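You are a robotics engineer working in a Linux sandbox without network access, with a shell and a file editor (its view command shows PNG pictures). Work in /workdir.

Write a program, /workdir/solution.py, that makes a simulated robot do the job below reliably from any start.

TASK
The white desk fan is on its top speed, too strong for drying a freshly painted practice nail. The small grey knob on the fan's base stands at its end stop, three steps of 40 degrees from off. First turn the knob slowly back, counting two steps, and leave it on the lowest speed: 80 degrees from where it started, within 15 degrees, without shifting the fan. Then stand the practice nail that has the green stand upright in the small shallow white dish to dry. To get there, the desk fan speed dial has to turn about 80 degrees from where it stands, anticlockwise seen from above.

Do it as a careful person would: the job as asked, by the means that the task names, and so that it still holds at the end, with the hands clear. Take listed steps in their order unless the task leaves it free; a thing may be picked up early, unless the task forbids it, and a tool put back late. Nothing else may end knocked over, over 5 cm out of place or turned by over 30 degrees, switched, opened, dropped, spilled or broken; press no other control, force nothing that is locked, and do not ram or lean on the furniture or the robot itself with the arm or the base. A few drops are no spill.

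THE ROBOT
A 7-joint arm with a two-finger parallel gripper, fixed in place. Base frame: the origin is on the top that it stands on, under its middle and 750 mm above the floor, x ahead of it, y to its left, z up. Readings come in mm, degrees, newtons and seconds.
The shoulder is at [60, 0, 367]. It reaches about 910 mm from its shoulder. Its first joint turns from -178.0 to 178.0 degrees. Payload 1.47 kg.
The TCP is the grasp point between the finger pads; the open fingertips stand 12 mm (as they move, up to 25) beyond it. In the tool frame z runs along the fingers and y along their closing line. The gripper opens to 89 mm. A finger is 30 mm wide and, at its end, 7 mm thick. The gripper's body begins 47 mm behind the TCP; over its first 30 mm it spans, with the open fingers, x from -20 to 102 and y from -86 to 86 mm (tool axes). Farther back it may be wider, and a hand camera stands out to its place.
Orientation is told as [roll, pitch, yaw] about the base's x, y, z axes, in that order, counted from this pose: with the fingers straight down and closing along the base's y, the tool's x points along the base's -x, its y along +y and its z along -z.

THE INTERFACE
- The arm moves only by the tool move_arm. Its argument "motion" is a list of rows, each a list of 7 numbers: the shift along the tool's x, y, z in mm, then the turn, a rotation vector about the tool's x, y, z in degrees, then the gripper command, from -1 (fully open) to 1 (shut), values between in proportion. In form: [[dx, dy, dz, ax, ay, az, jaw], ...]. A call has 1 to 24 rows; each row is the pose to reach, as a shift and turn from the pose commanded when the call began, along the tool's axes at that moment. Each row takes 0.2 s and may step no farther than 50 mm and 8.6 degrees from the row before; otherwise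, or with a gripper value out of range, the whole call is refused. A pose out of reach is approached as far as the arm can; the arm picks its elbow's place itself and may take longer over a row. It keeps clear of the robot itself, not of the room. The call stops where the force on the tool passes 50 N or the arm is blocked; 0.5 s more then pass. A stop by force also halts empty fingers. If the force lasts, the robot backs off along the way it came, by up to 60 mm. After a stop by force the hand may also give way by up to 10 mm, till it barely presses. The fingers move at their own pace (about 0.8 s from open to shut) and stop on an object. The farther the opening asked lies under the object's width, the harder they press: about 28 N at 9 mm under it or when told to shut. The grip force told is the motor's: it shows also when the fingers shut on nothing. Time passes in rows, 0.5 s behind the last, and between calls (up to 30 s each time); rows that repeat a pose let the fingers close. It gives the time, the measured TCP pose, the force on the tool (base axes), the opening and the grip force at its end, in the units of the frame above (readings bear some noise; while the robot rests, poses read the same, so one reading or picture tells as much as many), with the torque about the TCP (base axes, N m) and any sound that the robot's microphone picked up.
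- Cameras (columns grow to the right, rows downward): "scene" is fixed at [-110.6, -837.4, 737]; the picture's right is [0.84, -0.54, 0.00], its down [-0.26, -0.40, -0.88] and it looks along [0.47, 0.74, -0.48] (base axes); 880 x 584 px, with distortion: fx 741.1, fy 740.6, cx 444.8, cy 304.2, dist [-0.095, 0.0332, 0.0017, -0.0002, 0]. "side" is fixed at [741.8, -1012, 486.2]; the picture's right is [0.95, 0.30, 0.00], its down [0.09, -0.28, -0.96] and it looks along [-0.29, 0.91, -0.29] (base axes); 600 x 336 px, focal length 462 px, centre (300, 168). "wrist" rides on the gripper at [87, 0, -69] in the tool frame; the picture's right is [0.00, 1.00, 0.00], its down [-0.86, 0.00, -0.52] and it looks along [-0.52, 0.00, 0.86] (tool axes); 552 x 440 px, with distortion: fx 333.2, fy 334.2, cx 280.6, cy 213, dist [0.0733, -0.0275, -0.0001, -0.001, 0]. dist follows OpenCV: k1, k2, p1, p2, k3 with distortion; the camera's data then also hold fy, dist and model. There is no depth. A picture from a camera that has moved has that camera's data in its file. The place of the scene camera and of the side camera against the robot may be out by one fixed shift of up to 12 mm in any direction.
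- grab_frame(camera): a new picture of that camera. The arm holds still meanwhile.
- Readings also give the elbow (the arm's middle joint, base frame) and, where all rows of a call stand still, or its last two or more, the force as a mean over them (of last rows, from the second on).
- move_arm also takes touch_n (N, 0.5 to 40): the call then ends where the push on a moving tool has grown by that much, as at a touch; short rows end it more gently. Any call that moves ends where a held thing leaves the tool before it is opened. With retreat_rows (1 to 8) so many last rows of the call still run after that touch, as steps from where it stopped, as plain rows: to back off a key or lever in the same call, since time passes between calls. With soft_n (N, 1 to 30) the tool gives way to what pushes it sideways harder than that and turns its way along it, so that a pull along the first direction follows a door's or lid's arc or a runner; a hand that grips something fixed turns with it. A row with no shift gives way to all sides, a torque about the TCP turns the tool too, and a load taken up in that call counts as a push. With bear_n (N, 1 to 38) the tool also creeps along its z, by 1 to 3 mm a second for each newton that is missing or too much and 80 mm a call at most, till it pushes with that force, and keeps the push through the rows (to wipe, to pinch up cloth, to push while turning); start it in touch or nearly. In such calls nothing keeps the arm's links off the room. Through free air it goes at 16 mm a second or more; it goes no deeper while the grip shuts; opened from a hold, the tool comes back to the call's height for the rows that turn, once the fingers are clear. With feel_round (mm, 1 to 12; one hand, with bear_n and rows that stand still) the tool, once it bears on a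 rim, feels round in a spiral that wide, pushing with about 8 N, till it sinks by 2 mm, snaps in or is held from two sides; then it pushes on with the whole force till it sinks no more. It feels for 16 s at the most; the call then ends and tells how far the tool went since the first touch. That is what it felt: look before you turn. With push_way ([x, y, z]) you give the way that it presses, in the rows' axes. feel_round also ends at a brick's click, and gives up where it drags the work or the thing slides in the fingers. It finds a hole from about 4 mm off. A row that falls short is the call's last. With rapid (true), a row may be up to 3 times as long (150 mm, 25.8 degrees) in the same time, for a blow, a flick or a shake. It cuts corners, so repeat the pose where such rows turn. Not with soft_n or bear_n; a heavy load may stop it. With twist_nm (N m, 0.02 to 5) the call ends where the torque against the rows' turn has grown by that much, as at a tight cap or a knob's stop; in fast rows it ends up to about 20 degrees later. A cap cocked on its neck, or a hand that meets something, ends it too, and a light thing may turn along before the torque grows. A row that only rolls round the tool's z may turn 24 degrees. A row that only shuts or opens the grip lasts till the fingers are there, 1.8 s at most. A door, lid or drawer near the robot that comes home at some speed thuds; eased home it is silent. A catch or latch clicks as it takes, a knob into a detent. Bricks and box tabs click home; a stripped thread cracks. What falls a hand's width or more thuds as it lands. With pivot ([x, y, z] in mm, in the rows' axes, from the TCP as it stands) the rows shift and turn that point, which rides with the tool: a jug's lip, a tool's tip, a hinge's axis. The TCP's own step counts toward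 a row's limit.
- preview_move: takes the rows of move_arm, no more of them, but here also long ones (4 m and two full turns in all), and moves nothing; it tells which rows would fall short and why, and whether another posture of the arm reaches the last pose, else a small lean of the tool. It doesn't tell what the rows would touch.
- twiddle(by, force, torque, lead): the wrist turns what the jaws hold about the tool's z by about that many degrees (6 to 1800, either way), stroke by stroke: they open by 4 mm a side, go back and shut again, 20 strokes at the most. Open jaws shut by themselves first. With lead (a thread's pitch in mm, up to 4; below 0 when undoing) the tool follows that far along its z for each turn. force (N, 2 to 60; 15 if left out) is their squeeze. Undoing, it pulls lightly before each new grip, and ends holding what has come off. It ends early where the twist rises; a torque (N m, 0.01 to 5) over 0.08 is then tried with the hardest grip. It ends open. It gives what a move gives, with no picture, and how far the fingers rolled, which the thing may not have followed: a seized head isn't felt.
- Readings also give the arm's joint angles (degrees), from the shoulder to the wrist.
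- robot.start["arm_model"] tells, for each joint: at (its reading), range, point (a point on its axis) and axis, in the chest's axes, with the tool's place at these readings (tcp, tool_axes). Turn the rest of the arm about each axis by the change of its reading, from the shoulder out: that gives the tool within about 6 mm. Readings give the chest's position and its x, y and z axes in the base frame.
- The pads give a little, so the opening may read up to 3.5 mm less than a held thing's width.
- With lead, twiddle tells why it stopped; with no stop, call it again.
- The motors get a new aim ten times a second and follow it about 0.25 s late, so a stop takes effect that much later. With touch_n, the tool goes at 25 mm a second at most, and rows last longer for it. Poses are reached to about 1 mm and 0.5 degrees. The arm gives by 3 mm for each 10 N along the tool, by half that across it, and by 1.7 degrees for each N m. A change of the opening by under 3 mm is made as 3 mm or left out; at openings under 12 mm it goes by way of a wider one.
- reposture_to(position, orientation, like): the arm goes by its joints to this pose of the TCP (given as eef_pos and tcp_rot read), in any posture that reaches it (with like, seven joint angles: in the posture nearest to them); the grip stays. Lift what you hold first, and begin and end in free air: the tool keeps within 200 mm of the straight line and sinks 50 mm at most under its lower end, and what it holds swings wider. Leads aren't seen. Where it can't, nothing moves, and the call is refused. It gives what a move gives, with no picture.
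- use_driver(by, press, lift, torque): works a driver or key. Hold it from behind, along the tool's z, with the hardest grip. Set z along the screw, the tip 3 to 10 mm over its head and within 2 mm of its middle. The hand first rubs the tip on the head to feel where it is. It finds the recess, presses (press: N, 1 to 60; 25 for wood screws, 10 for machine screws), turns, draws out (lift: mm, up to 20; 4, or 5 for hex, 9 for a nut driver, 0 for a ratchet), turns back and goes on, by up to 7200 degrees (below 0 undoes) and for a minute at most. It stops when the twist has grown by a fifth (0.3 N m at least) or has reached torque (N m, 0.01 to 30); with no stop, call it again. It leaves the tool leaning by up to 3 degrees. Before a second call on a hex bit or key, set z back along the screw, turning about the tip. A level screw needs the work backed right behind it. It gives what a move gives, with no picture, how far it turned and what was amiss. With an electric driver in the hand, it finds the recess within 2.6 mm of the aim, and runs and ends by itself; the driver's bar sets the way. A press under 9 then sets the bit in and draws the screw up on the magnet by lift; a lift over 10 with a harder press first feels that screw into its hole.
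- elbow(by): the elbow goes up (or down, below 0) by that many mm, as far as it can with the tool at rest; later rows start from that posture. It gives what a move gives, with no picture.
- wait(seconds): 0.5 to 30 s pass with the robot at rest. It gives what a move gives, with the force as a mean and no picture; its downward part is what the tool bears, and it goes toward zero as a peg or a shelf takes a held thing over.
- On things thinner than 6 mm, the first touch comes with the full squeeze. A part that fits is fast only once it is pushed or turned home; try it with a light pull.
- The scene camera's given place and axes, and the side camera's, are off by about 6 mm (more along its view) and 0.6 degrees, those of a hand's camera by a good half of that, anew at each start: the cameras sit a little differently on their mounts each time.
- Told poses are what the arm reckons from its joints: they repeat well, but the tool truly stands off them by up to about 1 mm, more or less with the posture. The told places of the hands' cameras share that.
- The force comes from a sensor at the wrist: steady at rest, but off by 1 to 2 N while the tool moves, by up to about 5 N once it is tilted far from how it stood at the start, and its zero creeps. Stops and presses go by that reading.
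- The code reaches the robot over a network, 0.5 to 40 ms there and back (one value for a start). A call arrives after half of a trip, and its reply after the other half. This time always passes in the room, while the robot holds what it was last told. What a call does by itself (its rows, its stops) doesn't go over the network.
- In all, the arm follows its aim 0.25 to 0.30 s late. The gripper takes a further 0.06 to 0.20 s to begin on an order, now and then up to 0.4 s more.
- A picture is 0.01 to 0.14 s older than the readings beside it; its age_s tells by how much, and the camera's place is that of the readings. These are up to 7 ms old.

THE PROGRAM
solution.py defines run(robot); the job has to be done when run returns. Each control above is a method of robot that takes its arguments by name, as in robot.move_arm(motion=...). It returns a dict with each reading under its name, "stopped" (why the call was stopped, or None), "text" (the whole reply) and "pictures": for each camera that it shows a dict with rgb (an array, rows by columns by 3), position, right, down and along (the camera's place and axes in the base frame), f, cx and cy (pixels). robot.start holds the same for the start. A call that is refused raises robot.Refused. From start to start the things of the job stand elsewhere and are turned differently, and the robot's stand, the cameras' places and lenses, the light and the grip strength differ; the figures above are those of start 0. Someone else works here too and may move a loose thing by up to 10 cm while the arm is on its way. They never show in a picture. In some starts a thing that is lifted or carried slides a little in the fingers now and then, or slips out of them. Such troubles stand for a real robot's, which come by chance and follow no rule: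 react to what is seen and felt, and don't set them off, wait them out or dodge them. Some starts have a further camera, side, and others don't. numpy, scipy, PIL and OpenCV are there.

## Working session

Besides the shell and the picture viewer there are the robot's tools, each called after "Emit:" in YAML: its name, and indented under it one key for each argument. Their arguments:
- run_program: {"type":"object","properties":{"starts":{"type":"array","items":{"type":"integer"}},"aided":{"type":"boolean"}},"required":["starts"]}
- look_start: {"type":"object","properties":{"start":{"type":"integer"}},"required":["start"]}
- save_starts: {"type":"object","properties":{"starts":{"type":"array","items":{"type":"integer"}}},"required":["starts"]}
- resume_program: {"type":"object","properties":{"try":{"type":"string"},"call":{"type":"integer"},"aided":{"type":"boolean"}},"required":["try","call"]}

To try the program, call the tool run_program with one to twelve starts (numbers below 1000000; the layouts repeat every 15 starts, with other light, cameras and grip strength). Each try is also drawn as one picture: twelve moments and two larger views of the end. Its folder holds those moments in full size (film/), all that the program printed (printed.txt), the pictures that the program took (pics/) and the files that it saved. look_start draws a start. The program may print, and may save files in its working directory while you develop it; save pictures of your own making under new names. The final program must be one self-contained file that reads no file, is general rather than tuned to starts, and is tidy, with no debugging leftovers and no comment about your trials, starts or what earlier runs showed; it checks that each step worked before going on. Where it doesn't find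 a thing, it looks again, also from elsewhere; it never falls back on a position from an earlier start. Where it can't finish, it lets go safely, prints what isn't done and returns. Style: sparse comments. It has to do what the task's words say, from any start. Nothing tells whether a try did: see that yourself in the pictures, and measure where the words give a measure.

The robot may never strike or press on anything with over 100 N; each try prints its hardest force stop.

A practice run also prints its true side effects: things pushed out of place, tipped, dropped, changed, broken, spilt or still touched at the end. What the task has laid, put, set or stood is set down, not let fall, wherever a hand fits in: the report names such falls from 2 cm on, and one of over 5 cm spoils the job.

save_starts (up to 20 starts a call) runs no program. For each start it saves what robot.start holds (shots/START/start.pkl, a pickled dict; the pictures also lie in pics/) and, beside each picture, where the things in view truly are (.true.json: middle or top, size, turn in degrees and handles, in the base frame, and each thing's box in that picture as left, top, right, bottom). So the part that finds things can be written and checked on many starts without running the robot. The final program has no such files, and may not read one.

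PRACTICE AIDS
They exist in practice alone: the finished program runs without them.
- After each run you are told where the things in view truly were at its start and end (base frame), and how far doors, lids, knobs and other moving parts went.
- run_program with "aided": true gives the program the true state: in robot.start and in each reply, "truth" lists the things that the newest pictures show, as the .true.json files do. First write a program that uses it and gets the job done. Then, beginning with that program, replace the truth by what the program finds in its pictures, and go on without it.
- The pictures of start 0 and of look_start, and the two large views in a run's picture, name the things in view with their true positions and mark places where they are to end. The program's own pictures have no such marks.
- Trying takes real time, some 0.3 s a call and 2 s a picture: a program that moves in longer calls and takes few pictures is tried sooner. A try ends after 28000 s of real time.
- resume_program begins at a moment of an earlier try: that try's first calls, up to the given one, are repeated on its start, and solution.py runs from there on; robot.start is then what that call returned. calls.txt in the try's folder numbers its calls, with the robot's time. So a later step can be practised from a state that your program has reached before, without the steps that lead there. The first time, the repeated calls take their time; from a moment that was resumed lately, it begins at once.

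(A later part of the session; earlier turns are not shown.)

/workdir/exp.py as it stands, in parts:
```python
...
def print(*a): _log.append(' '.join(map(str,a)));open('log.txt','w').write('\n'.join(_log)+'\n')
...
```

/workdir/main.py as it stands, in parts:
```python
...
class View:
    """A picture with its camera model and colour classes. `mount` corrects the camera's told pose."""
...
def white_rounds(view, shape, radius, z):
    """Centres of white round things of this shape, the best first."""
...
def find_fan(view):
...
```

Emit:
run_program:
  starts: [60,61,62,64,65,66,67,68,69,70]

```text
start 60: the program ran to its end; ended at 144 s after 100 calls; force stops 0; side effects: none; picture: runs/016_start60/film.png
truly, at the start (base frame, mm): desk fan speed dial middle [635.0, 303.0, 48.0], turned to 120.0 degrees (shut 0.0, open 120.0); practice nail on a green stand middle [376.0, 122.0, 16.0], turned -36.0 degrees; trinket dish middle [443.0, -28.0, 12.0], turned 47.0 degrees; desk fan vanes middle [651.0, 324.0, 266.0], turned to 26379.9 degrees (shut 0.0, open 180.0); desk fan middle [671.0, 361.0, 201.0], turned -30.0 degrees; kettle switch middle [417.0, 338.0, 38.0], turned to 0.0 degrees (shut 0.0, open 14.0); blue gel pot lid middle [349.0, 265.0, 19.0], turned 14.0 degrees; blue gel pot middle [349.0, 265.0, 11.0], turned 14.0 degrees; kettle lid middle [365.0, 436.0, 215.0], turned to -0.0 degrees (shut 0.0, open 82.0); practice nail on a black stand middle [275.0, 182.0, 16.0], turned 90.0 degrees; pink gel pot lid middle [287.0, 273.0, 19.0], turned 2.0 degrees; pink gel pot middle [287.0, 273.0, 11.0], turned 2.0 degrees; kettle middle [393.0, 435.0, 114.0], turned 0.0 degrees; practice nail on a white stand middle [220.0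, 182.0, 16.0], turned 90.0 degrees; red gel pot lid middle [225.0, 265.0, 19.0], turned -10.0 degrees; red gel pot middle [225.0, 265.0, 11.0], turned -10.0 degrees
truly, at the end (base frame, mm): desk fan speed dial middle [635.0, 302.0, 48.0], turned to 39.4 degrees (shut 0.0, open 120.0); practice nail on a green stand middle [443.0, -30.0, 24.0], turned -42.0 degrees; trinket dish middle [443.0, -28.0, 12.0], turned 47.0 degrees; practice nail on a black stand middle [275.0, 182.0, 16.0], turned 90.0 degrees; blue gel pot lid middle [349.0, 265.0, 19.0], turned 14.0 degrees; blue gel pot middle [349.0, 265.0, 11.0], turned 14.0 degrees; practice nail on a white stand middle [220.0, 182.0, 16.0], turned 90.0 degrees; pink gel pot lid middle [287.0, 273.0, 19.0], turned 2.0 degrees; pink gel pot middle [287.0, 273.0, 11.0], turned 2.0 degrees; kettle switch middle [417.0, 338.0, 38.0], turned to 0.0 degrees (shut 0.0, open 14.0); red gel pot lid middle [225.0, 265.0, 19.0], turned -10.0 degrees; red gel pot middle [225.0, 265.0, 11.0], turned -10.0 degrees; desk fan vanes middle [651.0, 324.0, 266.0], turned to 227611.1 degrees (shut 0.0, open 180.0)
truly, parts that move: desk fan speed dial turns from 0 (shut) to 120 (open) degrees: 120 at the start, 39.4 to 120 on the way, 39.4 at the end; desk fan vanes turns from 0 (shut) to 180 (open) degrees: 26379.9 at the start, 26379.9 to 227611 on the way, 227611 at the end; kettle switch turns from 0 (shut) to 14 (open) degrees: 0 at the start, 0 to 0 on the way, 0 at the end; kettle lid turns from 0 (shut) to 82 (open) degrees: -0 at the start, -0 to -0 on the way, -0 at the end; blue case clasp button slides from 0 (shut) to 2 (open) mm: -0 at the start, -0 to -0 on the way, -0 at the end; blue set large clipper elastic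 slides from 0 (shut) to 6 (open) mm: 2.4 at the start, 2.4 to 2.4 on the way, 2.4 at the end; blue set large nail clipper jaw turns from 0 (shut) to 2 (open) degrees: -0 at the start, -0 to -0 on the way, -0 at the end; blue set large nail clipper lever turns from 0 (shut) to 174 (open) degrees: -0 at the start, -0 to -0 on the way, -0 at the end
Looking for the nail again: the green stand is no longer where it was
Done: the fan is on its lowest speed and the green nail stands in the dish.

start 61: the program ran to its end; ended at 26 s after 16 calls; force stops 0; side effects: none; picture: runs/016_start61/film.png
truly, at the start (base frame, mm): desk fan speed dial middle [585.0, 303.0, 48.0], turned to 120.0 degrees (shut 0.0, open 120.0); practice nail on a green stand middle [357.0, 201.0, 16.0], turned 138.0 degrees; trinket dish middle [315.0, 88.0, 12.0], turned 177.0 degrees; desk fan vanes middle [601.0, 324.0, 266.0], turned to 26717.3 degrees (shut 0.0, open 180.0); practice nail on a black stand middle [225.0, 182.0, 16.0], turned 90.0 degrees; blue gel pot lid middle [299.0, 265.0, 19.0], turned 14.0 degrees; blue gel pot middle [299.0, 265.0, 11.0], turned 14.0 degrees; desk fan middle [621.0, 361.0, 201.0], turned -30.0 degrees; kettle switch middle [367.0, 338.0, 38.0], turned to 0.0 degrees (shut 0.0, open 14.0); pink gel pot lid middle [237.0, 273.0, 19.0], turned 2.0 degrees; practice nail on a white stand middle [170.0, 182.0, 16.0], turned 90.0 degrees
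truly, at the end (base frame, mm): desk fan speed dial middle [585.0, 303.0, 48.0], turned to 120.0 degrees (shut 0.0, open 120.0); practice nail on a green stand middle [357.0, 201.0, 16.0], turned 138.0 degrees; trinket dish middle [315.0, 88.0, 12.0], turned 177.0 degrees; desk fan vanes middle [601.0, 324.0, 266.0], turned to 138122.6 degrees (shut 0.0, open 180.0); desk fan middle [621.0, 361.0, 201.0], turned -30.0 degrees; kettle switch middle [367.0, 338.0, 38.0], turned to 0.0 degrees (shut 0.0, open 14.0); blue gel pot lid middle [299.0, 265.0, 19.0], turned 14.0 degrees; blue gel pot middle [299.0, 265.0, 11.0], turned 14.0 degrees; kettle middle [343.0, 435.0, 114.0], turned 0.0 degrees; kettle lid middle [315.0, 436.0, 215.0], turned to -0.0 degrees (shut 0.0, open 82.0); pink gel pot lid middle [237.0, 273.0, 19.0], turned 2.0 degrees; kettle base middle [312.0, 435.0, 12.0], turned 0.0 degrees; pink gel pot middle [237.0, 273.0, 11.0], turned 2.0 degrees; practice nail on a black stand middle [225.0, 182.0, 16.0], turned 90.0 degrees; fan cord middle [616.0, 549.0, 36.0]; red gel pot lid middle [175.0, 265.0, 19.0], turned -10.0 degrees
truly, parts that move: desk fan speed dial turns from 0 (shut) to 120 (open) degrees: 120 at the start, 120 to 120 on the way, 120 at the end; desk fan vanes turns from 0 (shut) to 180 (open) degrees: 26717.3 at the start, 26717.3 to 138123 on the way, 138123 at the end; kettle switch turns from 0 (shut) to 14 (open) degrees: 0 at the start, 0 to 0 on the way, 0 at the end; kettle lid turns from 0 (shut) to 82 (open) degrees: -0 at the start, -0 to -0 on the way, -0 at the end
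Not done: turning the fan down to its lowest speed; standing the green nail in the dish (the place is out of the arm's reach).

start 62: the program ran to its end; ended at 139 s after 95 calls; force stops 0; side effects: none; picture: runs/016_start62/film.png
truly, at the start (base frame, mm): desk fan speed dial middle [685.0, 303.0, 48.0], turned to 120.0 degrees (shut 0.0, open 120.0); practice nail on a green stand middle [452.0, 185.0, 16.0], turned -139.0 degrees; trinket dish middle [706.0, -74.0, 12.0], turned 3.0 degrees; practice nail on a black stand middle [325.0, 182.0, 16.0], turned 90.0 degrees; blue gel pot lid middle [399.0, 265.0, 19.0], turned 14.0 degrees; blue gel pot middle [399.0, 265.0, 11.0], turned 14.0 degrees; practice nail on a white stand middle [270.0, 182.0, 16.0], turned 90.0 degrees; pink gel pot lid middle [337.0, 273.0, 19.0], turned 2.0 degrees; desk fan vanes middle [701.0, 324.0, 266.0], turned to 26337.8 degrees (shut 0.0, open 180.0); pink gel pot middle [337.0, 273.0, 11.0], turned 2.0 degrees; kettle switch middle [467.0, 338.0, 38.0], turned to 0.0 degrees (shut 0.0, open 14.0); red gel pot lid middle [275.0, 265.0, 19.0], turned -10.0 degrees; red gel pot middle [275.0, 265.0, 11.0], turned -10.0 degrees; blue case clasp button middle [194.0, 208.0, 8.0], slid to -0.0 (shut 0.0, open 2.0); kettle lid middle [415.0, 436.0, 215.0], turned to -0.0 degrees (shut 0.0, open 82.0); blue set large clipper elastic middle [176.0, 192.0, 6.0], slid to 2.4 (shut 0.0, open 6.0)
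truly, at the end (base frame, mm): desk fan speed dial middle [685.0, 302.0, 48.0], turned to 39.8 degrees (shut 0.0, open 120.0); practice nail on a green stand middle [708.0, -74.0, 24.0], turned -148.0 degrees; trinket dish middle [706.0, -74.0, 12.0], turned 3.0 degrees; desk fan vanes middle [701.0, 324.0, 266.0], turned to 228583.2 degrees (shut 0.0, open 180.0); desk fan middle [721.0, 361.0, 201.0], turned -30.0 degrees
truly, parts that move: desk fan speed dial turns from 0 (shut) to 120 (open) degrees: 120 at the start, 39.8 to 120 on the way, 39.8 at the end; desk fan vanes turns from 0 (shut) to 180 (open) degrees: 26337.8 at the start, 26337.8 to 228583 on the way, 228583 at the end; kettle switch turns from 0 (shut) to 14 (open) degrees: 0 at the start, 0 to 0 on the way, 0 at the end; blue case clasp button slides from 0 (shut) to 2 (open) mm: -0 at the start, -0 to -0 on the way, -0 at the end; kettle lid turns from 0 (shut) to 82 (open) degrees: -0 at the start, -0 to -0 on the way, -0 at the end; blue set large clipper elastic slides from 0 (shut) to 6 (open) mm: 2.4 at the start, 2.4 to 2.4 on the way, 2.4 at the end; blue set large nail clipper lever turns from 0 (shut) to 174 (open) degrees: -0 at the start, -0 to -0 on the way, -0 at the end; blue set large nail clipper jaw turns from 0 (shut) to 2 (open) degrees: -0 at the start, -0 to -0 on the way, -0 at the end
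Looking for the nail again: the green stand is no longer where it was
Done: the fan is on its lowest speed and the green nail stands in the dish.

start 64: the program ran to its end; ended at 117 s after 79 calls; force stops 0; side effects: none; picture: runs/016_start64/film.png
truly, at the start (base frame, mm): desk fan speed dial middle [635.0, 303.0, 48.0], turned to 120.0 degrees (shut 0.0, open 120.0); practice nail on a green stand middle [347.0, 165.0, 16.0], turned 93.0 degrees; trinket dish middle [391.0, -16.0, 12.0], turned -40.0 degrees; desk fan vanes middle [651.0, 324.0, 266.0], turned to 26211.2 degrees (shut 0.0, open 180.0); blue gel pot lid middle [349.0, 265.0, 19.0], turned 14.0 degrees; blue gel pot middle [349.0, 265.0, 11.0], turned 14.0 degrees; kettle lid middle [365.0, 436.0, 215.0], turned to -0.0 degrees (shut 0.0, open 82.0); kettle switch middle [417.0, 338.0, 38.0], turned to 0.0 degrees (shut 0.0, open 14.0); practice nail on a black stand middle [275.0, 182.0, 16.0], turned 90.0 degrees; pink gel pot lid middle [287.0, 273.0, 19.0], turned 2.0 degrees; pink gel pot middle [287.0, 273.0, 11.0], turned 2.0 degrees; practice nail on a white stand middle [220.0, 182.0, 16.0], turned 90.0 degrees; desk fan middle [671.0, 361.0, 201.0], turned -30.0 degrees; red gel pot lid middle [225.0, 265.0, 19.0], turned -10.0 degrees; kettle middle [393.0, 435.0, 114.0], turned 0.0 degrees; red gel pot middle [225.0, 265.0, 11.0], turned -10.0 degrees
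truly, at the end (base frame, mm): desk fan speed dial middle [635.0, 302.0, 48.0], turned to 40.2 degrees (shut 0.0, open 120.0); practice nail on a green stand middle [393.0, -16.0, 24.0], turned 91.0 degrees; trinket dish middle [391.0, -16.0, 12.0], turned -40.0 degrees; practice nail on a black stand middle [275.0, 182.0, 16.0], turned 90.0 degrees; practice nail on a white stand middle [220.0, 182.0, 16.0], turned 90.0 degrees; blue gel pot lid middle [349.0, 265.0, 19.0], turned 14.0 degrees; blue gel pot middle [349.0, 265.0, 11.0], turned 14.0 degrees; pink gel pot lid middle [287.0, 273.0, 19.0], turned 2.0 degrees; pink gel pot middle [287.0, 273.0, 11.0], turned 2.0 degrees; red gel pot lid middle [225.0, 265.0, 19.0], turned -10.0 degrees; red gel pot middle [225.0, 265.0, 11.0], turned -10.0 degrees; blue case clasp button middle [144.0, 208.0, 8.0], slid to -0.0 (shut 0.0, open 2.0); kettle switch middle [417.0, 338.0, 38.0], turned to 0.0 degrees (shut 0.0, open 14.0); blue set large clipper elastic middle [126.0, 192.0, 6.0], slid to 2.4 (shut 0.0, open 6.0); large nail clipper middle [126.0, 190.0, 4.0], turned 93.0 degrees; blue set large nail clipper jaw middle [126.0, 196.0, 6.0], turned to -0.0 degrees (shut 0.0, open 2.0)
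truly, parts that move: desk fan speed dial turns from 0 (shut) to 120 (open) degrees: 120 at the start, 40.2 to 120 on the way, 40.2 at the end; desk fan vanes turns from 0 (shut) to 180 (open) degrees: 26211.2 at the start, 26211.2 to 273437 on the way, 273437 at the end; kettle lid turns from 0 (shut) to 82 (open) degrees: -0 at the start, -0 to -0 on the way, -0 at the end; kettle switch turns from 0 (shut) to 14 (open) degrees: 0 at the start, 0 to 0 on the way, 0 at the end; blue case clasp button slides from 0 (shut) to 2 (open) mm: -0 at the start, -0 to -0 on the way, -0 at the end; blue set large clipper elastic slides from 0 (shut) to 6 (open) mm: 2.4 at the start, 2.4 to 2.4 on the way, 2.4 at the end; blue set large nail clipper lever turns from 0 (shut) to 174 (open) degrees: -0 at the start, -0 to -0 on the way, -0 at the end; blue set large nail clipper jaw turns from 0 (shut) to 2 (open) degrees: -0 at the start, -0 to -0 on the way, -0 at the end
Done: the fan is on its lowest speed and the green nail stands in the dish.

start 65: the program ran to its end; ended at 120 s after 80 calls; force stops 0; side effects: none; picture: runs/016_start65/film.png
truly, at the start (base frame, mm): desk fan speed dial middle [585.0, 303.0, 48.0], turned to 120.0 degrees (shut 0.0, open 120.0); practice nail on a green stand middle [310.0, 165.0, 16.0], turned -163.0 degrees; trinket dish middle [624.0, 2.0, 12.0], turned 106.0 degrees; blue gel pot lid middle [299.0, 265.0, 19.0], turned 14.0 degrees; practice nail on a black stand middle [225.0, 182.0, 16.0], turned 90.0 degrees; blue gel pot middle [299.0, 265.0, 11.0], turned 14.0 degrees; pink gel pot lid middle [237.0, 273.0, 19.0], turned 2.0 degrees; kettle switch middle [367.0, 338.0, 38.0], turned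 to 0.0 degrees (shut 0.0, open 14.0); practice nail on a white stand middle [170.0, 182.0, 16.0], turned 90.0 degrees; pink gel pot middle [237.0, 273.0, 11.0], turned 2.0 degrees; red gel pot lid middle [175.0, 265.0, 19.0], turned -10.0 degrees; desk fan vanes middle [601.0, 324.0, 266.0], turned to 26295.6 degrees (shut 0.0, open 180.0); kettle lid middle [315.0, 436.0, 215.0], turned to -0.0 degrees (shut 0.0, open 82.0); red gel pot middle [175.0, 265.0, 11.0], turned -10.0 degrees; kettle middle [343.0, 435.0, 114.0], turned 0.0 degrees; blue case clasp button middle [94.0, 208.0, 8.0], slid to -0.0 (shut 0.0, open 2.0)
truly, at the end (base frame, mm): desk fan speed dial middle [585.0, 303.0, 48.0], turned to 39.8 degrees (shut 0.0, open 120.0); practice nail on a green stand middle [627.0, 1.0, 24.0], turned -163.0 degrees; trinket dish middle [624.0, 2.0, 12.0], turned 106.0 degrees; desk fan vanes middle [601.0, 324.0, 266.0], turned to 229134.5 degrees (shut 0.0, open 180.0); desk fan middle [621.0, 361.0, 201.0], turned -30.0 degrees
truly, parts that move: desk fan speed dial turns from 0 (shut) to 120 (open) degrees: 120 at the start, 39.7 to 120 on the way, 39.8 at the end; kettle switch turns from 0 (shut) to 14 (open) degrees: 0 at the start, 0 to 0 on the way, 0 at the end; desk fan vanes turns from 0 (shut) to 180 (open) degrees: 26295.6 at the start, 26295.6 to 229134 on the way, 229134 at the end; kettle lid turns from 0 (shut) to 82 (open) degrees: -0 at the start, -0 to -0 on the way, -0 at the end; blue case clasp button slides from 0 (shut) to 2 (open) mm: -0 at the start, -0 to -0 on the way, -0 at the end; blue set large clipper elastic slides from 0 (shut) to 6 (open) mm: 2.4 at the start, 2.4 to 2.4 on the way, 2.4 at the end; blue set large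 nail clipper lever turns from 0 (shut) to 174 (open) degrees: -0 at the start, -0 to -0 on the way, -0 at the end; blue set large nail clipper jaw turns from 0 (shut) to 2 (open) degrees: -0 at the start, -0 to -0 on the way, -0 at the end
Done: the fan is on its lowest speed and the green nail stands in the dish.

start 66: the program ran to its end; ended at 135 s after 96 calls; force stops 0; side effects: none; picture: runs/016_start66/film.png
truly, at the start (base frame, mm): desk fan speed dial middle [635.0, 303.0, 48.0], turned to 120.0 degrees (shut 0.0, open 120.0); practice nail on a green stand middle [399.0, 191.0, 16.0], turned 99.0 degrees; trinket dish middle [313.0, 35.0, 12.0], turned -71.0 degrees; desk fan vanes middle [651.0, 324.0, 266.0], turned to 26379.9 degrees (shut 0.0, open 180.0); kettle switch middle [417.0, 338.0, 38.0], turned to 0.0 degrees (shut 0.0, open 14.0); blue gel pot lid middle [349.0, 265.0, 19.0], turned 14.0 degrees; desk fan middle [671.0, 361.0, 201.0], turned -30.0 degrees; kettle lid middle [365.0, 436.0, 215.0], turned to -0.0 degrees (shut 0.0, open 82.0); blue gel pot middle [349.0, 265.0, 11.0], turned 14.0 degrees; kettle middle [393.0, 435.0, 114.0], turned 0.0 degrees; pink gel pot lid middle [287.0, 273.0, 19.0], turned 2.0 degrees; pink gel pot middle [287.0, 273.0, 11.0], turned 2.0 degrees; practice nail on a black stand middle [275.0, 182.0, 16.0], turned 90.0 degrees; kettle base middle [362.0, 435.0, 12.0], turned 0.0 degrees; red gel pot lid middle [225.0, 265.0, 19.0], turned -10.0 degrees; practice nail on a white stand middle [220.0, 182.0, 16.0], turned 90.0 degrees
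truly, at the end (base frame, mm): desk fan speed dial middle [635.0, 303.0, 48.0], turned to 39.3 degrees (shut 0.0, open 120.0); practice nail on a green stand middle [314.0, 35.0, 24.0], turned 102.0 degrees; trinket dish middle [313.0, 35.0, 12.0], turned -71.0 degrees; practice nail on a black stand middle [275.0, 182.0, 16.0], turned 90.0 degrees; practice nail on a white stand middle [220.0, 182.0, 16.0], turned 90.0 degrees; blue gel pot lid middle [349.0, 265.0, 19.0], turned 14.0 degrees; blue gel pot middle [349.0, 265.0, 11.0], turned 14.0 degrees; pink gel pot lid middle [287.0, 273.0, 19.0], turned 2.0 degrees; pink gel pot middle [287.0, 273.0, 11.0], turned 2.0 degrees; red gel pot lid middle [225.0, 265.0, 19.0], turned -10.0 degrees; red gel pot middle [225.0, 265.0, 11.0], turned -10.0 degrees; blue set large clipper elastic middle [126.0, 192.0, 6.0], slid to 2.4 (shut 0.0, open 6.0); large nail clipper middle [126.0, 190.0, 4.0], turned 93.0 degrees; blue set large nail clipper jaw middle [126.0, 196.0, 6.0], turned to -0.0 degrees (shut 0.0, open 2.0); blue set large nail clipper lever middle [126.0, 197.0, 7.0], turned to -0.0 degrees (shut 0.0, open 174.0); blue set spare elastic middle [112.0, 192.0, 3.0], slid to -0.0 (shut 0.0, open 6.0)
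truly, parts that move: desk fan speed dial turns from 0 (shut) to 120 (open) degrees: 120 at the start, 39.3 to 120 on the way, 39.3 at the end; desk fan vanes turns from 0 (shut) to 180 (open) degrees: 26379.9 at the start, 26379.9 to 231027 on the way, 231027 at the end; kettle switch turns from 0 (shut) to 14 (open) degrees: 0 at the start, 0 to 0 on the way, 0 at the end; kettle lid turns from 0 (shut) to 82 (open) degrees: -0 at the start, -0 to -0 on the way, -0 at the end; blue case clasp button slides from 0 (shut) to 2 (open) mm: -0 at the start, -0 to -0 on the way, -0 at the end; blue set large clipper elastic slides from 0 (shut) to 6 (open) mm: 2.4 at the start, 2.4 to 2.4 on the way, 2.4 at the end; blue set large nail clipper lever turns from 0 (shut) to 174 (open) degrees: -0 at the start, -0 to -0 on the way, -0 at the end; blue set large nail clipper jaw turns from 0 (shut) to 2 (open) degrees: -0 at the start, -0 to -0 on the way, -0 at the end
Looking for the nail again: the green stand is no longer where it was
Done: the fan is on its lowest speed and the green nail stands in the dish.

start 67: the program ran to its end; ended at 117 s after 79 calls; force stops 0; side effects: none; picture: runs/016_start67/film.png
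truly, at the start (base frame, mm): desk fan speed dial middle [685.0, 303.0, 48.0], turned to 120.0 degrees (shut 0.0, open 120.0); practice nail on a green stand middle [370.0, 105.0, 16.0], turned 125.0 degrees; trinket dish middle [301.0, -23.0, 12.0], turned -99.0 degrees; desk fan vanes middle [701.0, 324.0, 266.0], turned to 26632.9 degrees (shut 0.0, open 180.0); kettle lid middle [415.0, 436.0, 215.0], turned to -0.0 degrees (shut 0.0, open 82.0); kettle switch middle [467.0, 338.0, 38.0], turned to 0.0 degrees (shut 0.0, open 14.0); blue gel pot lid middle [399.0, 265.0, 19.0], turned 14.0 degrees; blue gel pot middle [399.0, 265.0, 11.0], turned 14.0 degrees; kettle middle [443.0, 435.0, 114.0], turned 0.0 degrees; pink gel pot lid middle [337.0, 273.0, 19.0], turned 2.0 degrees; practice nail on a black stand middle [325.0, 182.0, 16.0], turned 90.0 degrees; pink gel pot middle [337.0, 273.0, 11.0], turned 2.0 degrees; desk fan middle [721.0, 361.0, 201.0], turned -30.0 degrees; red gel pot lid middle [275.0, 265.0, 19.0], turned -10.0 degrees; practice nail on a white stand middle [270.0, 182.0, 16.0], turned 90.0 degrees; red gel pot middle [275.0, 265.0, 11.0], turned -10.0 degrees
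truly, at the end (base frame, mm): desk fan speed dial middle [685.0, 302.0, 48.0], turned to 40.8 degrees (shut 0.0, open 120.0); practice nail on a green stand middle [299.0, -24.0, 24.0], turned 120.0 degrees; trinket dish middle [301.0, -23.0, 12.0], turned -99.0 degrees; practice nail on a black stand middle [325.0, 182.0, 16.0], turned 90.0 degrees; practice nail on a white stand middle [270.0, 182.0, 16.0], turned 90.0 degrees; blue set large clipper elastic middle [176.0, 192.0, 6.0], slid to 2.4 (shut 0.0, open 6.0); large nail clipper middle [176.0, 190.0, 4.0], turned 93.0 degrees; blue set large nail clipper jaw middle [176.0, 196.0, 6.0], turned to -0.0 degrees (shut 0.0, open 2.0); blue set large nail clipper lever middle [176.0, 197.0, 7.0], turned to -0.0 degrees (shut 0.0, open 174.0); blue case clasp button middle [194.0, 208.0, 8.0], slid to -0.0 (shut 0.0, open 2.0); blue set spare elastic middle [162.0, 192.0, 3.0], slid to -0.0 (shut 0.0, open 6.0); blue set small clipper elastic middle [149.0, 191.0, 6.0], slid to 2.4 (shut 0.0, open 6.0); small nail clipper middle [149.0, 190.0, 4.0], turned 93.0 degrees; blue set small nail clipper jaw middle [149.0, 195.0, 6.0], turned to -0.0 degrees (shut 0.0, open 2.0); blue set small nail clipper lever middle [149.0, 196.0, 7.0], turned to -0.0 degrees (shut 0.0, open 174.0); manicure case middle [162.0, 206.0, 5.0], turned 93.0 degrees
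truly, parts that move: desk fan speed dial turns from 0 (shut) to 120 (open) degrees: 120 at the start, 40.6 to 120 on the way, 40.8 at the end; desk fan vanes turns from 0 (shut) to 180 (open) degrees: 26632.9 at the start, 26632.9 to 279134 on the way, 279134 at the end; kettle lid turns from 0 (shut) to 82 (open) degrees: -0 at the start, -0 to -0 on the way, -0 at the end; kettle switch turns from 0 (shut) to 14 (open) degrees: 0 at the start, 0 to 0 on the way, 0 at the end; blue case clasp button slides from 0 (shut) to 2 (open) mm: -0 at the start, -0 to -0 on the way, -0 at the end; blue set large clipper elastic slides from 0 (shut) to 6 (open) mm: 2.4 at the start, 2.4 to 2.4 on the way, 2.4 at the end; blue set large nail clipper jaw turns from 0 (shut) to 2 (open) degrees: -0 at the start, -0 to -0 on the way, -0 at the end; blue set large nail clipper lever turns from 0 (shut) to 174 (open) degrees: -0 at the start, -0 to -0 on the way, -0 at the end
Done: the fan is on its lowest speed and the green nail stands in the dish.

start 68: the program ran to its end; ended at 111 s after 78 calls; force stops 0; side effects: none; picture: runs/016_start68/film.png
truly, at the start (base frame, mm): desk fan speed dial middle [635.0, 303.0, 48.0], turned to 120.0 degrees (shut 0.0, open 120.0); practice nail on a green stand middle [376.0, 162.0, 16.0], turned -35.0 degrees; trinket dish middle [554.0, 114.0, 12.0], turned 76.0 degrees
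truly, at the end (base frame, mm): desk fan speed dial middle [635.0, 302.0, 48.0], turned to 40.2 degrees (shut 0.0, open 120.0); practice nail on a green stand middle [555.0, 116.0, 24.0], turned -12.0 degrees; trinket dish middle [554.0, 114.0, 12.0], turned 76.0 degrees; desk fan vanes middle [651.0, 324.0, 266.0], turned to 359500.2 degrees (shut 0.0, open 180.0); desk fan middle [671.0, 361.0, 201.0], turned -30.0 degrees; kettle switch middle [417.0, 338.0, 38.0], turned to 0.0 degrees (shut 0.0, open 14.0); blue gel pot lid middle [349.0, 265.0, 19.0], turned 14.0 degrees; blue gel pot middle [349.0, 265.0, 11.0], turned 14.0 degrees; practice nail on a black stand middle [275.0, 182.0, 16.0], turned 90.0 degrees; pink gel pot lid middle [287.0, 273.0, 19.0], turned 2.0 degrees; pink gel pot middle [287.0, 273.0, 11.0], turned 2.0 degrees; kettle middle [393.0, 435.0, 114.0], turned 0.0 degrees; practice nail on a white stand middle [220.0, 182.0, 16.0], turned 90.0 degrees; kettle lid middle [365.0, 436.0, 215.0], turned to -0.0 degrees (shut 0.0, open 82.0); red gel pot lid middle [225.0, 265.0, 19.0], turned -10.0 degrees; red gel pot middle [225.0, 265.0, 11.0], turned -10.0 degrees
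truly, parts that move: desk fan speed dial turns from 0 (shut) to 120 (open) degrees: 120 at the start, 40.1 to 120 on the way, 40.2 at the end; desk fan vanes turns from 0 (shut) to 180 (open) degrees: 36246.8 at the start, 36246.8 to 359500 on the way, 359500 at the end; kettle switch turns from 0 (shut) to 14 (open) degrees: 0 at the start, 0 to 0 on the way, 0 at the end; kettle lid turns from 0 (shut) to 82 (open) degrees: -0 at the start, -0 to -0 on the way, -0 at the end; blue case clasp button slides from 0 (shut) to 2 (open) mm: -0 at the start, -0 to -0 on the way, -0 at the end; blue set large clipper elastic slides from 0 (shut) to 6 (open) mm: 2.4 at the start, 2.4 to 2.4 on the way, 2.4 at the end; blue set large nail clipper lever turns from 0 (shut) to 174 (open) degrees: -0 at the start, -0 to -0 on the way, -0 at the end; blue set large nail clipper jaw turns from 0 (shut) to 2 (open) degrees: -0 at the start, -0 to -0 on the way, -0 at the end
Done: the fan is on its lowest speed and the green nail stands in the dish.

start 69: the program ran to its end; ended at 121 s after 79 calls; force stops 0; side effects: none; picture: runs/016_start69/film.png
truly, at the start (base frame, mm): desk fan speed dial middle [685.0, 303.0, 48.0], turned to 120.0 degrees (shut 0.0, open 120.0); practice nail on a green stand middle [405.0, 82.0, 16.0], turned -41.0 degrees; trinket dish middle [619.0, 77.0, 12.0], turned 55.0 degrees; practice nail on a black stand middle [325.0, 182.0, 16.0], turned 90.0 degrees; blue gel pot lid middle [399.0, 265.0, 19.0], turned 14.0 degrees; practice nail on a white stand middle [270.0, 182.0, 16.0], turned 90.0 degrees; pink gel pot lid middle [337.0, 273.0, 19.0], turned 2.0 degrees; blue gel pot middle [399.0, 265.0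, 11.0], turned 14.0 degrees; pink gel pot middle [337.0, 273.0, 11.0], turned 2.0 degrees; red gel pot lid middle [275.0, 265.0, 19.0], turned -10.0 degrees; red gel pot middle [275.0, 265.0, 11.0], turned -10.0 degrees; kettle switch middle [467.0, 338.0, 38.0], turned to 0.0 degrees (shut 0.0, open 14.0); blue case clasp button middle [194.0, 208.0, 8.0], slid to -0.0 (shut 0.0, open 2.0); kettle lid middle [415.0, 436.0, 215.0], turned to -0.0 degrees (shut 0.0, open 82.0); blue set large clipper elastic middle [176.0, 192.0, 6.0], slid to 2.4 (shut 0.0, open 6.0); blue set large nail clipper lever middle [176.0, 197.0, 7.0], turned to -0.0 degrees (shut 0.0, open 174.0)
truly, at the end (base frame, mm): desk fan speed dial middle [684.0, 303.0, 48.0], turned to 39.7 degrees (shut 0.0, open 120.0); practice nail on a green stand middle [620.0, 76.0, 24.0], turned -34.0 degrees; trinket dish middle [619.0, 77.0, 12.0], turned 55.0 degrees; desk fan vanes middle [701.0, 324.0, 266.0], turned to 231892.0 degrees (shut 0.0, open 180.0); desk fan middle [721.0, 361.0, 201.0], turned -30.0 degrees; blue gel pot lid middle [399.0, 265.0, 19.0], turned 14.0 degrees; kettle switch middle [467.0, 338.0, 38.0], turned to 0.0 degrees (shut 0.0, open 14.0); blue gel pot middle [399.0, 265.0, 11.0], turned 14.0 degrees; practice nail on a black stand middle [325.0, 182.0, 16.0], turned 90.0 degrees; pink gel pot lid middle [337.0, 273.0, 19.0], turned 2.0 degrees; pink gel pot middle [337.0, 273.0, 11.0], turned 2.0 degrees; practice nail on a white stand middle [270.0, 182.0, 16.0], turned 90.0 degrees; kettle middle [443.0, 435.0, 114.0], turned 0.0 degrees; red gel pot lid middle [275.0, 265.0, 19.0], turned -10.0 degrees; kettle lid middle [415.0, 436.0, 215.0], turned to -0.0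 degrees (shut 0.0, open 82.0); red gel pot middle [275.0, 265.0, 11.0], turned -10.0 degrees
truly, parts that move: desk fan speed dial turns from 0 (shut) to 120 (open) degrees: 120 at the start, 39.3 to 120 on the way, 39.7 at the end; kettle switch turns from 0 (shut) to 14 (open) degrees: 0 at the start, 0 to 0 on the way, 0 at the end; blue case clasp button slides from 0 (shut) to 2 (open) mm: -0 at the start, -0 to -0 on the way, -0 at the end; kettle lid turns from 0 (shut) to 82 (open) degrees: -0 at the start, -0 to -0 on the way, -0 at the end; blue set large clipper elastic slides from 0 (shut) to 6 (open) mm: 2.4 at the start, 2.4 to 2.4 on the way, 2.4 at the end; blue set large nail clipper lever turns from 0 (shut) to 174 (open) degrees: -0 at the start, -0 to -0 on the way, -0 at the end; desk fan vanes turns from 0 (shut) to 180 (open) degrees: 41390.5 at the start, 41390.5 to 231892 on the way, 231892 at the end; blue set large nail clipper jaw turns from 0 (shut) to 2 (open) degrees: -0 at the start, -0 to -0 on the way, -0 at the end
Done: the fan is on its lowest speed and the green nail stands in the dish.

start 70: the program ran to its end; ended at 116 s after 78 calls; force stops 0; side effects: none; picture: runs/016_start70/film.png
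truly, at the start (base frame, mm): desk fan speed dial middle [635.0, 303.0, 48.0], turned to 120.0 degrees (shut 0.0, open 120.0); practice nail on a green stand middle [384.0, 136.0, 16.0], turned 143.0 degrees; trinket dish middle [399.0, -7.0, 12.0], turned 12.0 degrees; desk fan vanes middle [651.0, 324.0, 266.0], turned to 26253.4 degrees (shut 0.0, open 180.0); blue gel pot lid middle [349.0, 265.0, 19.0], turned 14.0 degrees; practice nail on a black stand middle [275.0, 182.0, 16.0], turned 90.0 degrees; blue gel pot middle [349.0, 265.0, 11.0], turned 14.0 degrees; kettle switch middle [417.0, 338.0, 38.0], turned to 0.0 degrees (shut 0.0, open 14.0); kettle lid middle [365.0, 436.0, 215.0], turned to -0.0 degrees (shut 0.0, open 82.0); pink gel pot lid middle [287.0, 273.0, 19.0], turned 2.0 degrees; pink gel pot middle [287.0, 273.0, 11.0], turned 2.0 degrees; practice nail on a white stand middle [220.0, 182.0, 16.0], turned 90.0 degrees; desk fan middle [671.0, 361.0, 201.0], turned -30.0 degrees; red gel pot lid middle [225.0, 265.0, 19.0], turned -10.0 degrees; red gel pot middle [225.0, 265.0, 11.0], turned -10.0 degrees; kettle middle [393.0, 435.0, 114.0], turned 0.0 degrees
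truly, at the end (base frame, mm): desk fan speed dial middle [635.0, 302.0, 48.0], turned to 39.3 degrees (shut 0.0, open 120.0); practice nail on a green stand middle [401.0, -7.0, 24.0], turned 132.0 degrees; trinket dish middle [399.0, -7.0, 12.0], turned 12.0 degrees; practice nail on a black stand middle [275.0, 182.0, 16.0], turned 90.0 degrees; practice nail on a white stand middle [220.0, 182.0, 16.0], turned 90.0 degrees; blue gel pot lid middle [349.0, 265.0, 19.0], turned 14.0 degrees; blue gel pot middle [349.0, 265.0, 11.0], turned 14.0 degrees; pink gel pot lid middle [287.0, 273.0, 19.0], turned 2.0 degrees; pink gel pot middle [287.0, 273.0, 11.0], turned 2.0 degrees; red gel pot lid middle [225.0, 265.0, 19.0], turned -10.0 degrees; red gel pot middle [225.0, 265.0, 11.0], turned -10.0 degrees; kettle switch middle [417.0, 338.0, 38.0], turned to 0.0 degrees (shut 0.0, open 14.0); blue case clasp button middle [144.0, 208.0, 8.0], slid to -0.0 (shut 0.0, open 2.0); blue set large clipper elastic middle [126.0, 192.0, 6.0], slid to 2.4 (shut 0.0, open 6.0); large nail clipper middle [126.0, 190.0, 4.0], turned 93.0 degrees; blue set large nail clipper jaw middle [126.0, 196.0, 6.0], turned to -0.0 degrees (shut 0.0, open 2.0)
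truly, parts that move: desk fan speed dial turns from 0 (shut) to 120 (open) degrees: 120 at the start, 39.3 to 120 on the way, 39.3 at the end; desk fan vanes turns from 0 (shut) to 180 (open) degrees: 26253.4 at the start, 26253.4 to 223178 on the way, 223178 at the end; kettle switch turns from 0 (shut) to 14 (open) degrees: 0 at the start, 0 to 0 on the way, 0 at the end; kettle lid turns from 0 (shut) to 82 (open) degrees: -0 at the start, -0 to -0 on the way, -0 at the end; blue case clasp button slides from 0 (shut) to 2 (open) mm: -0 at the start, -0 to -0 on the way, -0 at the end; blue set large clipper elastic slides from 0 (shut) to 6 (open) mm: 2.4 at the start, 2.4 to 2.4 on the way, 2.4 at the end; blue set large nail clipper jaw turns from 0 (shut) to 2 (open) degrees: -0 at the start, -0 to -0 on the way, -0 at the end; blue set large nail clipper lever turns from 0 (shut) to 174 (open) degrees: -0 at the start, -0 to -0 on the way, -0 at the end
Done: the fan is on its lowest speed and the green nail stands in the dish.
```

```bash
cd /workdir; cat runs/016_start61/calls.txt | cut -c1-400; ls runs/016_start61 runs/016_start61/pics; sed -n 322,392p solution.py; cat dev.py
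```

```text
1 1.2 s move_arm
2 6.9 s reposture_to
3 8.4 s move_arm
4 8.4 s grab_frame
5 11.8 s move_arm
6 11.8 s grab_frame
7 14.7 s move_arm
8 14.8 s grab_frame
9 16.7 s move_arm
10 16.7 s grab_frame
11 20.1 s move_arm
12 20.1 s grab_frame
13 23.3 s move_arm
14 23.3 s grab_frame
15 25.7 s move_arm
16 26.4 s move_arm
runs/016_start61:
calls.txt
film
film.png
pics
printed.txt
solution.py

runs/016_start61/pics:
000_scene.json
000_scene.png
000_side.json
000_side.png
000_wrist.json
000_wrist.png
005_wrist.json
005_wrist.png
007_wrist.json
007_wrist.png
010_wrist.json
010_wrist.png
012_wrist.json
012_wrist.png
015_wrist.json
015_wrist.png
017_wrist.json
017_wrist.png
    def __init__(self, robot):
        self.robot, self.state = robot, robot.start
        self.jaw = -1.0
        # The yaw is counted on with the wrist's roll, so that it never turns through the joint's stop.
        self.yaw = 180 + bearing(self.state["eef_pos"]) - self.state["joint angles"][6]
        self.adopt_reading()

    def adopt_reading(self):
        _, pitch, yaw = self.state["tcp_rot"]
        self.place, self.axes = np.array(self.state["eef_pos"], float), tool_axes(self.state["tcp_rot"])
        self.yaw, self.lean = self.yaw + (yaw - self.yaw + 180) % 360 - 180, -pitch

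    @property
    def tip(self):
        return self.place + TIP_REACH * self.axes[:, 2]

    @property
    def width(self):
        return self.state["width"]

    def force(self):
        self.state = self.robot.wait(seconds=0.5)
        return np.array(self.state.get("mean force", self.state["ft_force"]), float)

    def follow(self, poses, **options):
        """Run through (place, yaw, lean) poses; False if the arm was stopped or fell short."""
        for i in range(0, len(poses), 24):
            part = poses[i:i + 24]
            rows = [[*(self.axes.T @ (place - self.place)).tolist(),
                     *Rotation.from_matrix(self.axes.T @ attitude(yaw, lean)).as_rotvec(degrees=True).tolist(), self.jaw]
                    for place, yaw, lean in part]
            self.state = self.robot.move_arm(motion=rows, **options)
            self.place, self.yaw, self.lean = part[-1]
            self.axes = attitude(self.yaw, self.lean)
            if self.state["stopped"] or np.linalg.norm(self.state["eef_pos"] - self.place) > 6:
                self.adopt_reading()
                return False
        return True

    def line(self, tip, yaw=None, lean=None, pace=30.0):
        """Poses that take the fingertips straight to `tip`."""
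        start = np.r_[self.tip, self.yaw, self.lean]
        change = np.r_[tip, self.yaw if yaw is None else yaw, self.lean if lean is None else lean] - start
        count = int(max(np.linalg.norm(change[:3]) / pace, np.linalg.norm(change[3:]) / 7)) + 1
        steps = start + np.r_[np.arange(1, count + 1) / count, 1.0][:, None] * change
        return [(step[:3] - TIP_REACH * attitude(*step[3:])[:, 2], *step[3:]) for step in steps]

    def go(self, tip, yaw=None, lean=None, pace=30.0, **options):
        if not self.follow(self.line(tip, yaw, lean, pace), **options):
            raise Failed(self.state["stopped"] or "the place is out of the arm's reach")

    def feel(self, tip):
        """Creep toward `tip`; True if something is touched on the way."""
        return not self.follow(self.line(tip, pace=2.0), touch_n=3)

    def grip(self, opening):
        self.jaw = float(np.clip(1 - 2 * opening / JAW_SPAN, -1, 1))
        self.state = self.robot.move_arm(motion=[[0, 0, 0, 0, 0, 0, self.jaw]])

    def to_hub(self):
        """Swing to free air over the desk's middle and take up the working posture there."""
        if self.tip[1] > 100 and abs(self.lean) < 5:
            self.go(at(self.tip, max(self.tip[2], HUB[2] - 20)))
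        self.go(HUB, self.yaw + bearing(HUB) - bearing(self.place), 0)
        try:
            self.state = self.robot.reposture_to(position=self.place.tolist(), orientation=[0, 0, WORK_YAW], like=HUB_POSTURE)
        except self.robot.Refused:
            return self.go(HUB, WORK_YAW)
        self.yaw, self.axes = WORK_YAW, attitude(WORK_YAW)
        if self.state["stopped"]:
            self.adopt_reading()


# ---- development logging
import pickle as _pk
np.set_printoptions(precision=1,suppress=True,linewidth=200)
_L=[]
def _log(*a):
    _L.append(' '.join(map(str,a)));open('log.txt','w').write('\n'.join(_L)+'\n')
class _Proxy:
    def __init__(s,r): s._r=r;s.start=r.start;s.Refused=r.Refused;s.n=0
    def __getattr__(s,k):
        f=getattr(s._r,k)
        def g(**kw):
            r=f(**kw);s.n+=1
            if k=='grab_frame':
                _pk.dump(r,open(f'c{s.n}.pkl','wb'));_log(f'  #{s.n} pic',kw['camera'])
            else: _log(f'  #{s.n}',k[:4],len(kw.get('motion',[])),r['t'],r['eef_pos'],np.round(r['tcp_rot']).astype(int),'F',r.get('mean force',r['ft_force']),'w',r['width'],np.round(r['joint angles']).astype(int),r.get('heard',''),(r['stopped'] or '')[:70])
            return r
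        return g
def _wrap(c,n):
    f=getattr(c,n)
    def g(*a,**k):
        try: r=f(*a,**k)
        except Failed as e: _log(n,'FAILED',e);raise
        _log(n,'->',r,*( ['dish',a[0].dish] if n in('measure_stand','carry') else ['mount',a[0].mount] if n=='measure_fan' else []));return r
    setattr(c,n,g)
for _n in('search_fan','measure_fan','turn_knob','measure_stand','search_desk','approach','pick','carry'):
    if hasattr(Job,_n): _wrap(Job,_n)
_run=run
def run(robot): _run(_Proxy(robot))
```

View /workdir/runs/016_start61/film.png

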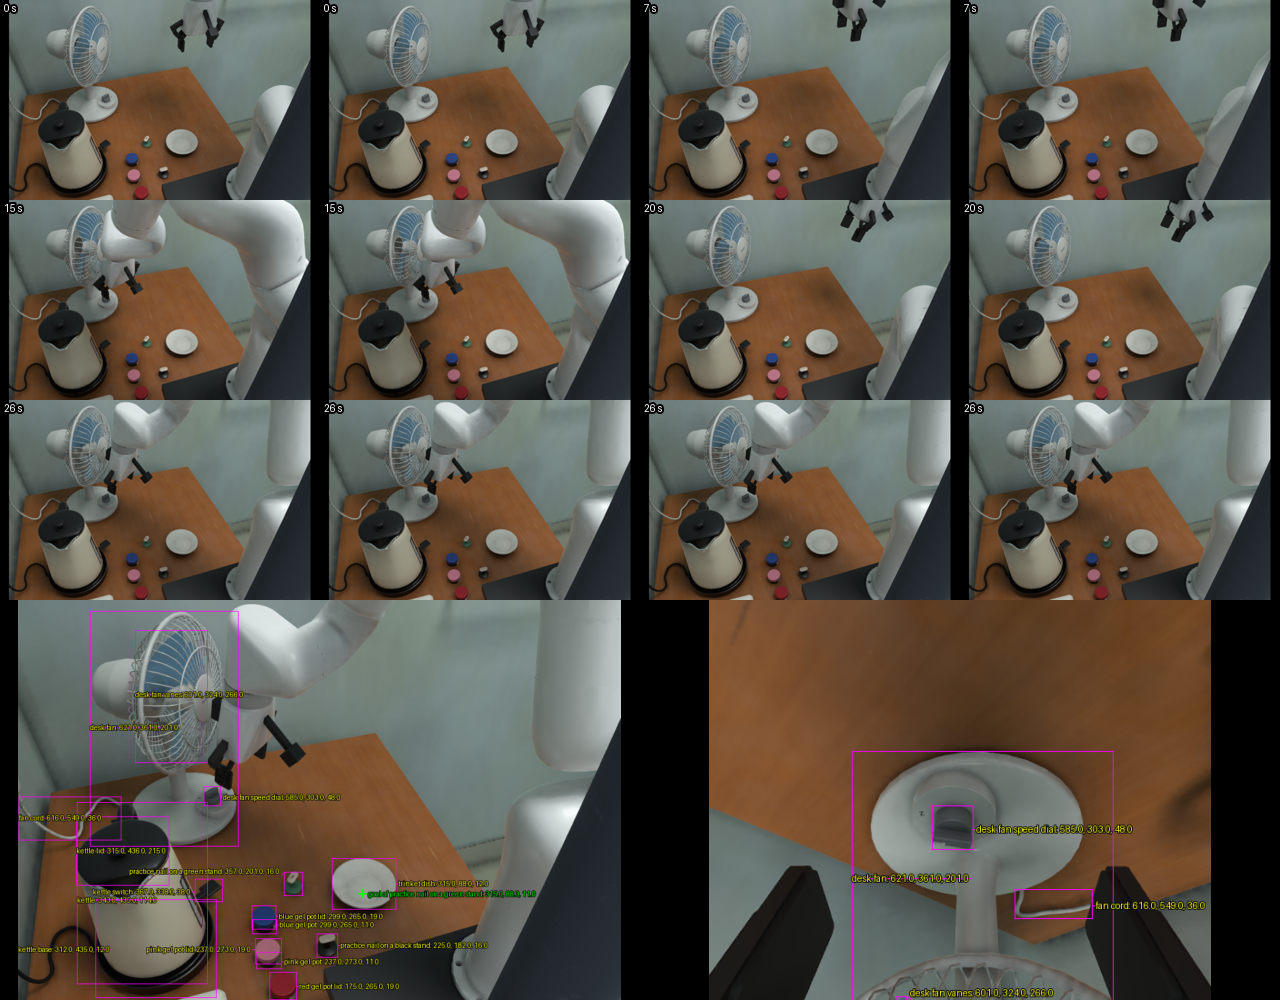

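```bash
cd /workdir; cat runs/016_start61/pics/007_wrist.json; cat > rp.py <<'E'
import sys,json,glob,numpy as np,cv2
from PIL import Image
np.set_printoptions(precision=1,suppress=True,linewidth=200)
import importlib
M=importlib.import_module(sys.argv[2] if len(sys.argv)>2 else 'main')
def load(f):
    d=json.load(open(f[:-4]+'.json'));d['rgb']=np.array(Image.open(f).convert('RGB'));return d
ims=[]
for f in sorted(glob.glob(sys.argv[1]+'/pics/*_wrist.png'))[1:7]:
    p=load(f);v=M.View(p)
    print(f,np.round(p['position']),'desk',v.desk.mean().round(2),'white',v.white.mean().round(3))
    print('  rounds',list(M.white_rounds(v,M.FOOT,M.FOOT_RADIUS,M.FOOT_HEIGHT)),'fan',M.find_fan(v))
    im=p['rgb'].copy();m=im.copy();m[v.white]=(255,0,255);m[~v.lit]//=3
    ims.append(np.vstack([im,m]))
Image.fromarray(np.vstack([np.hstack(ims[:3]),np.hstack(ims[3:6])])).resize((1242,1320)).save('pics/a.png')
E
python rp.py runs/016_start61
```

```text
{"position": [612.8, 100.2, 214.5], "right": [-0.9932, -0.1166, 0.0014], "down": [-0.0841, 0.7248, 0.6838], "along": [-0.0807, 0.679, -0.7297], "f": 333.2, "cx": 280.6, "cy": 213.0, "fy": 334.2, "dist": [0.0733, -0.0275, -0.0001, -0.001, 0], "model": "radial", "age_s": 0.042}runs/016_start61/pics/005_wrist.png [ 460. -156.  371.] desk 0.42 white 0.422
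  rounds [array([620.4, 370.9,   0. ])] fan Fan(knob=array([589. , 313.4, 111.4]), heading=np.float64(61.37309187725953))
runs/016_start61/pics/007_wrist.png [613. 100. 214.] desk 0.58 white 0.299
  rounds [] fan None
runs/016_start61/pics/010_wrist.png [397. 217. 214.] desk 0.6 white 0.296
  rounds [] fan None
runs/016_start61/pics/012_wrist.png [486. 124. 214.] desk 0.59 white 0.29
  rounds [] fan None
runs/016_start61/pics/015_wrist.png [ 459. -156.  370.] desk 0.42 white 0.418
  rounds [array([621. , 370.1,   0. ])] fan Fan(knob=array([588.8, 313.2, 110.7]), heading=np.float64(60.44223341801036))
runs/016_start61/pics/017_wrist.png [609. 100. 215.] desk 0.58 white 0.303
  rounds [] fan None
```

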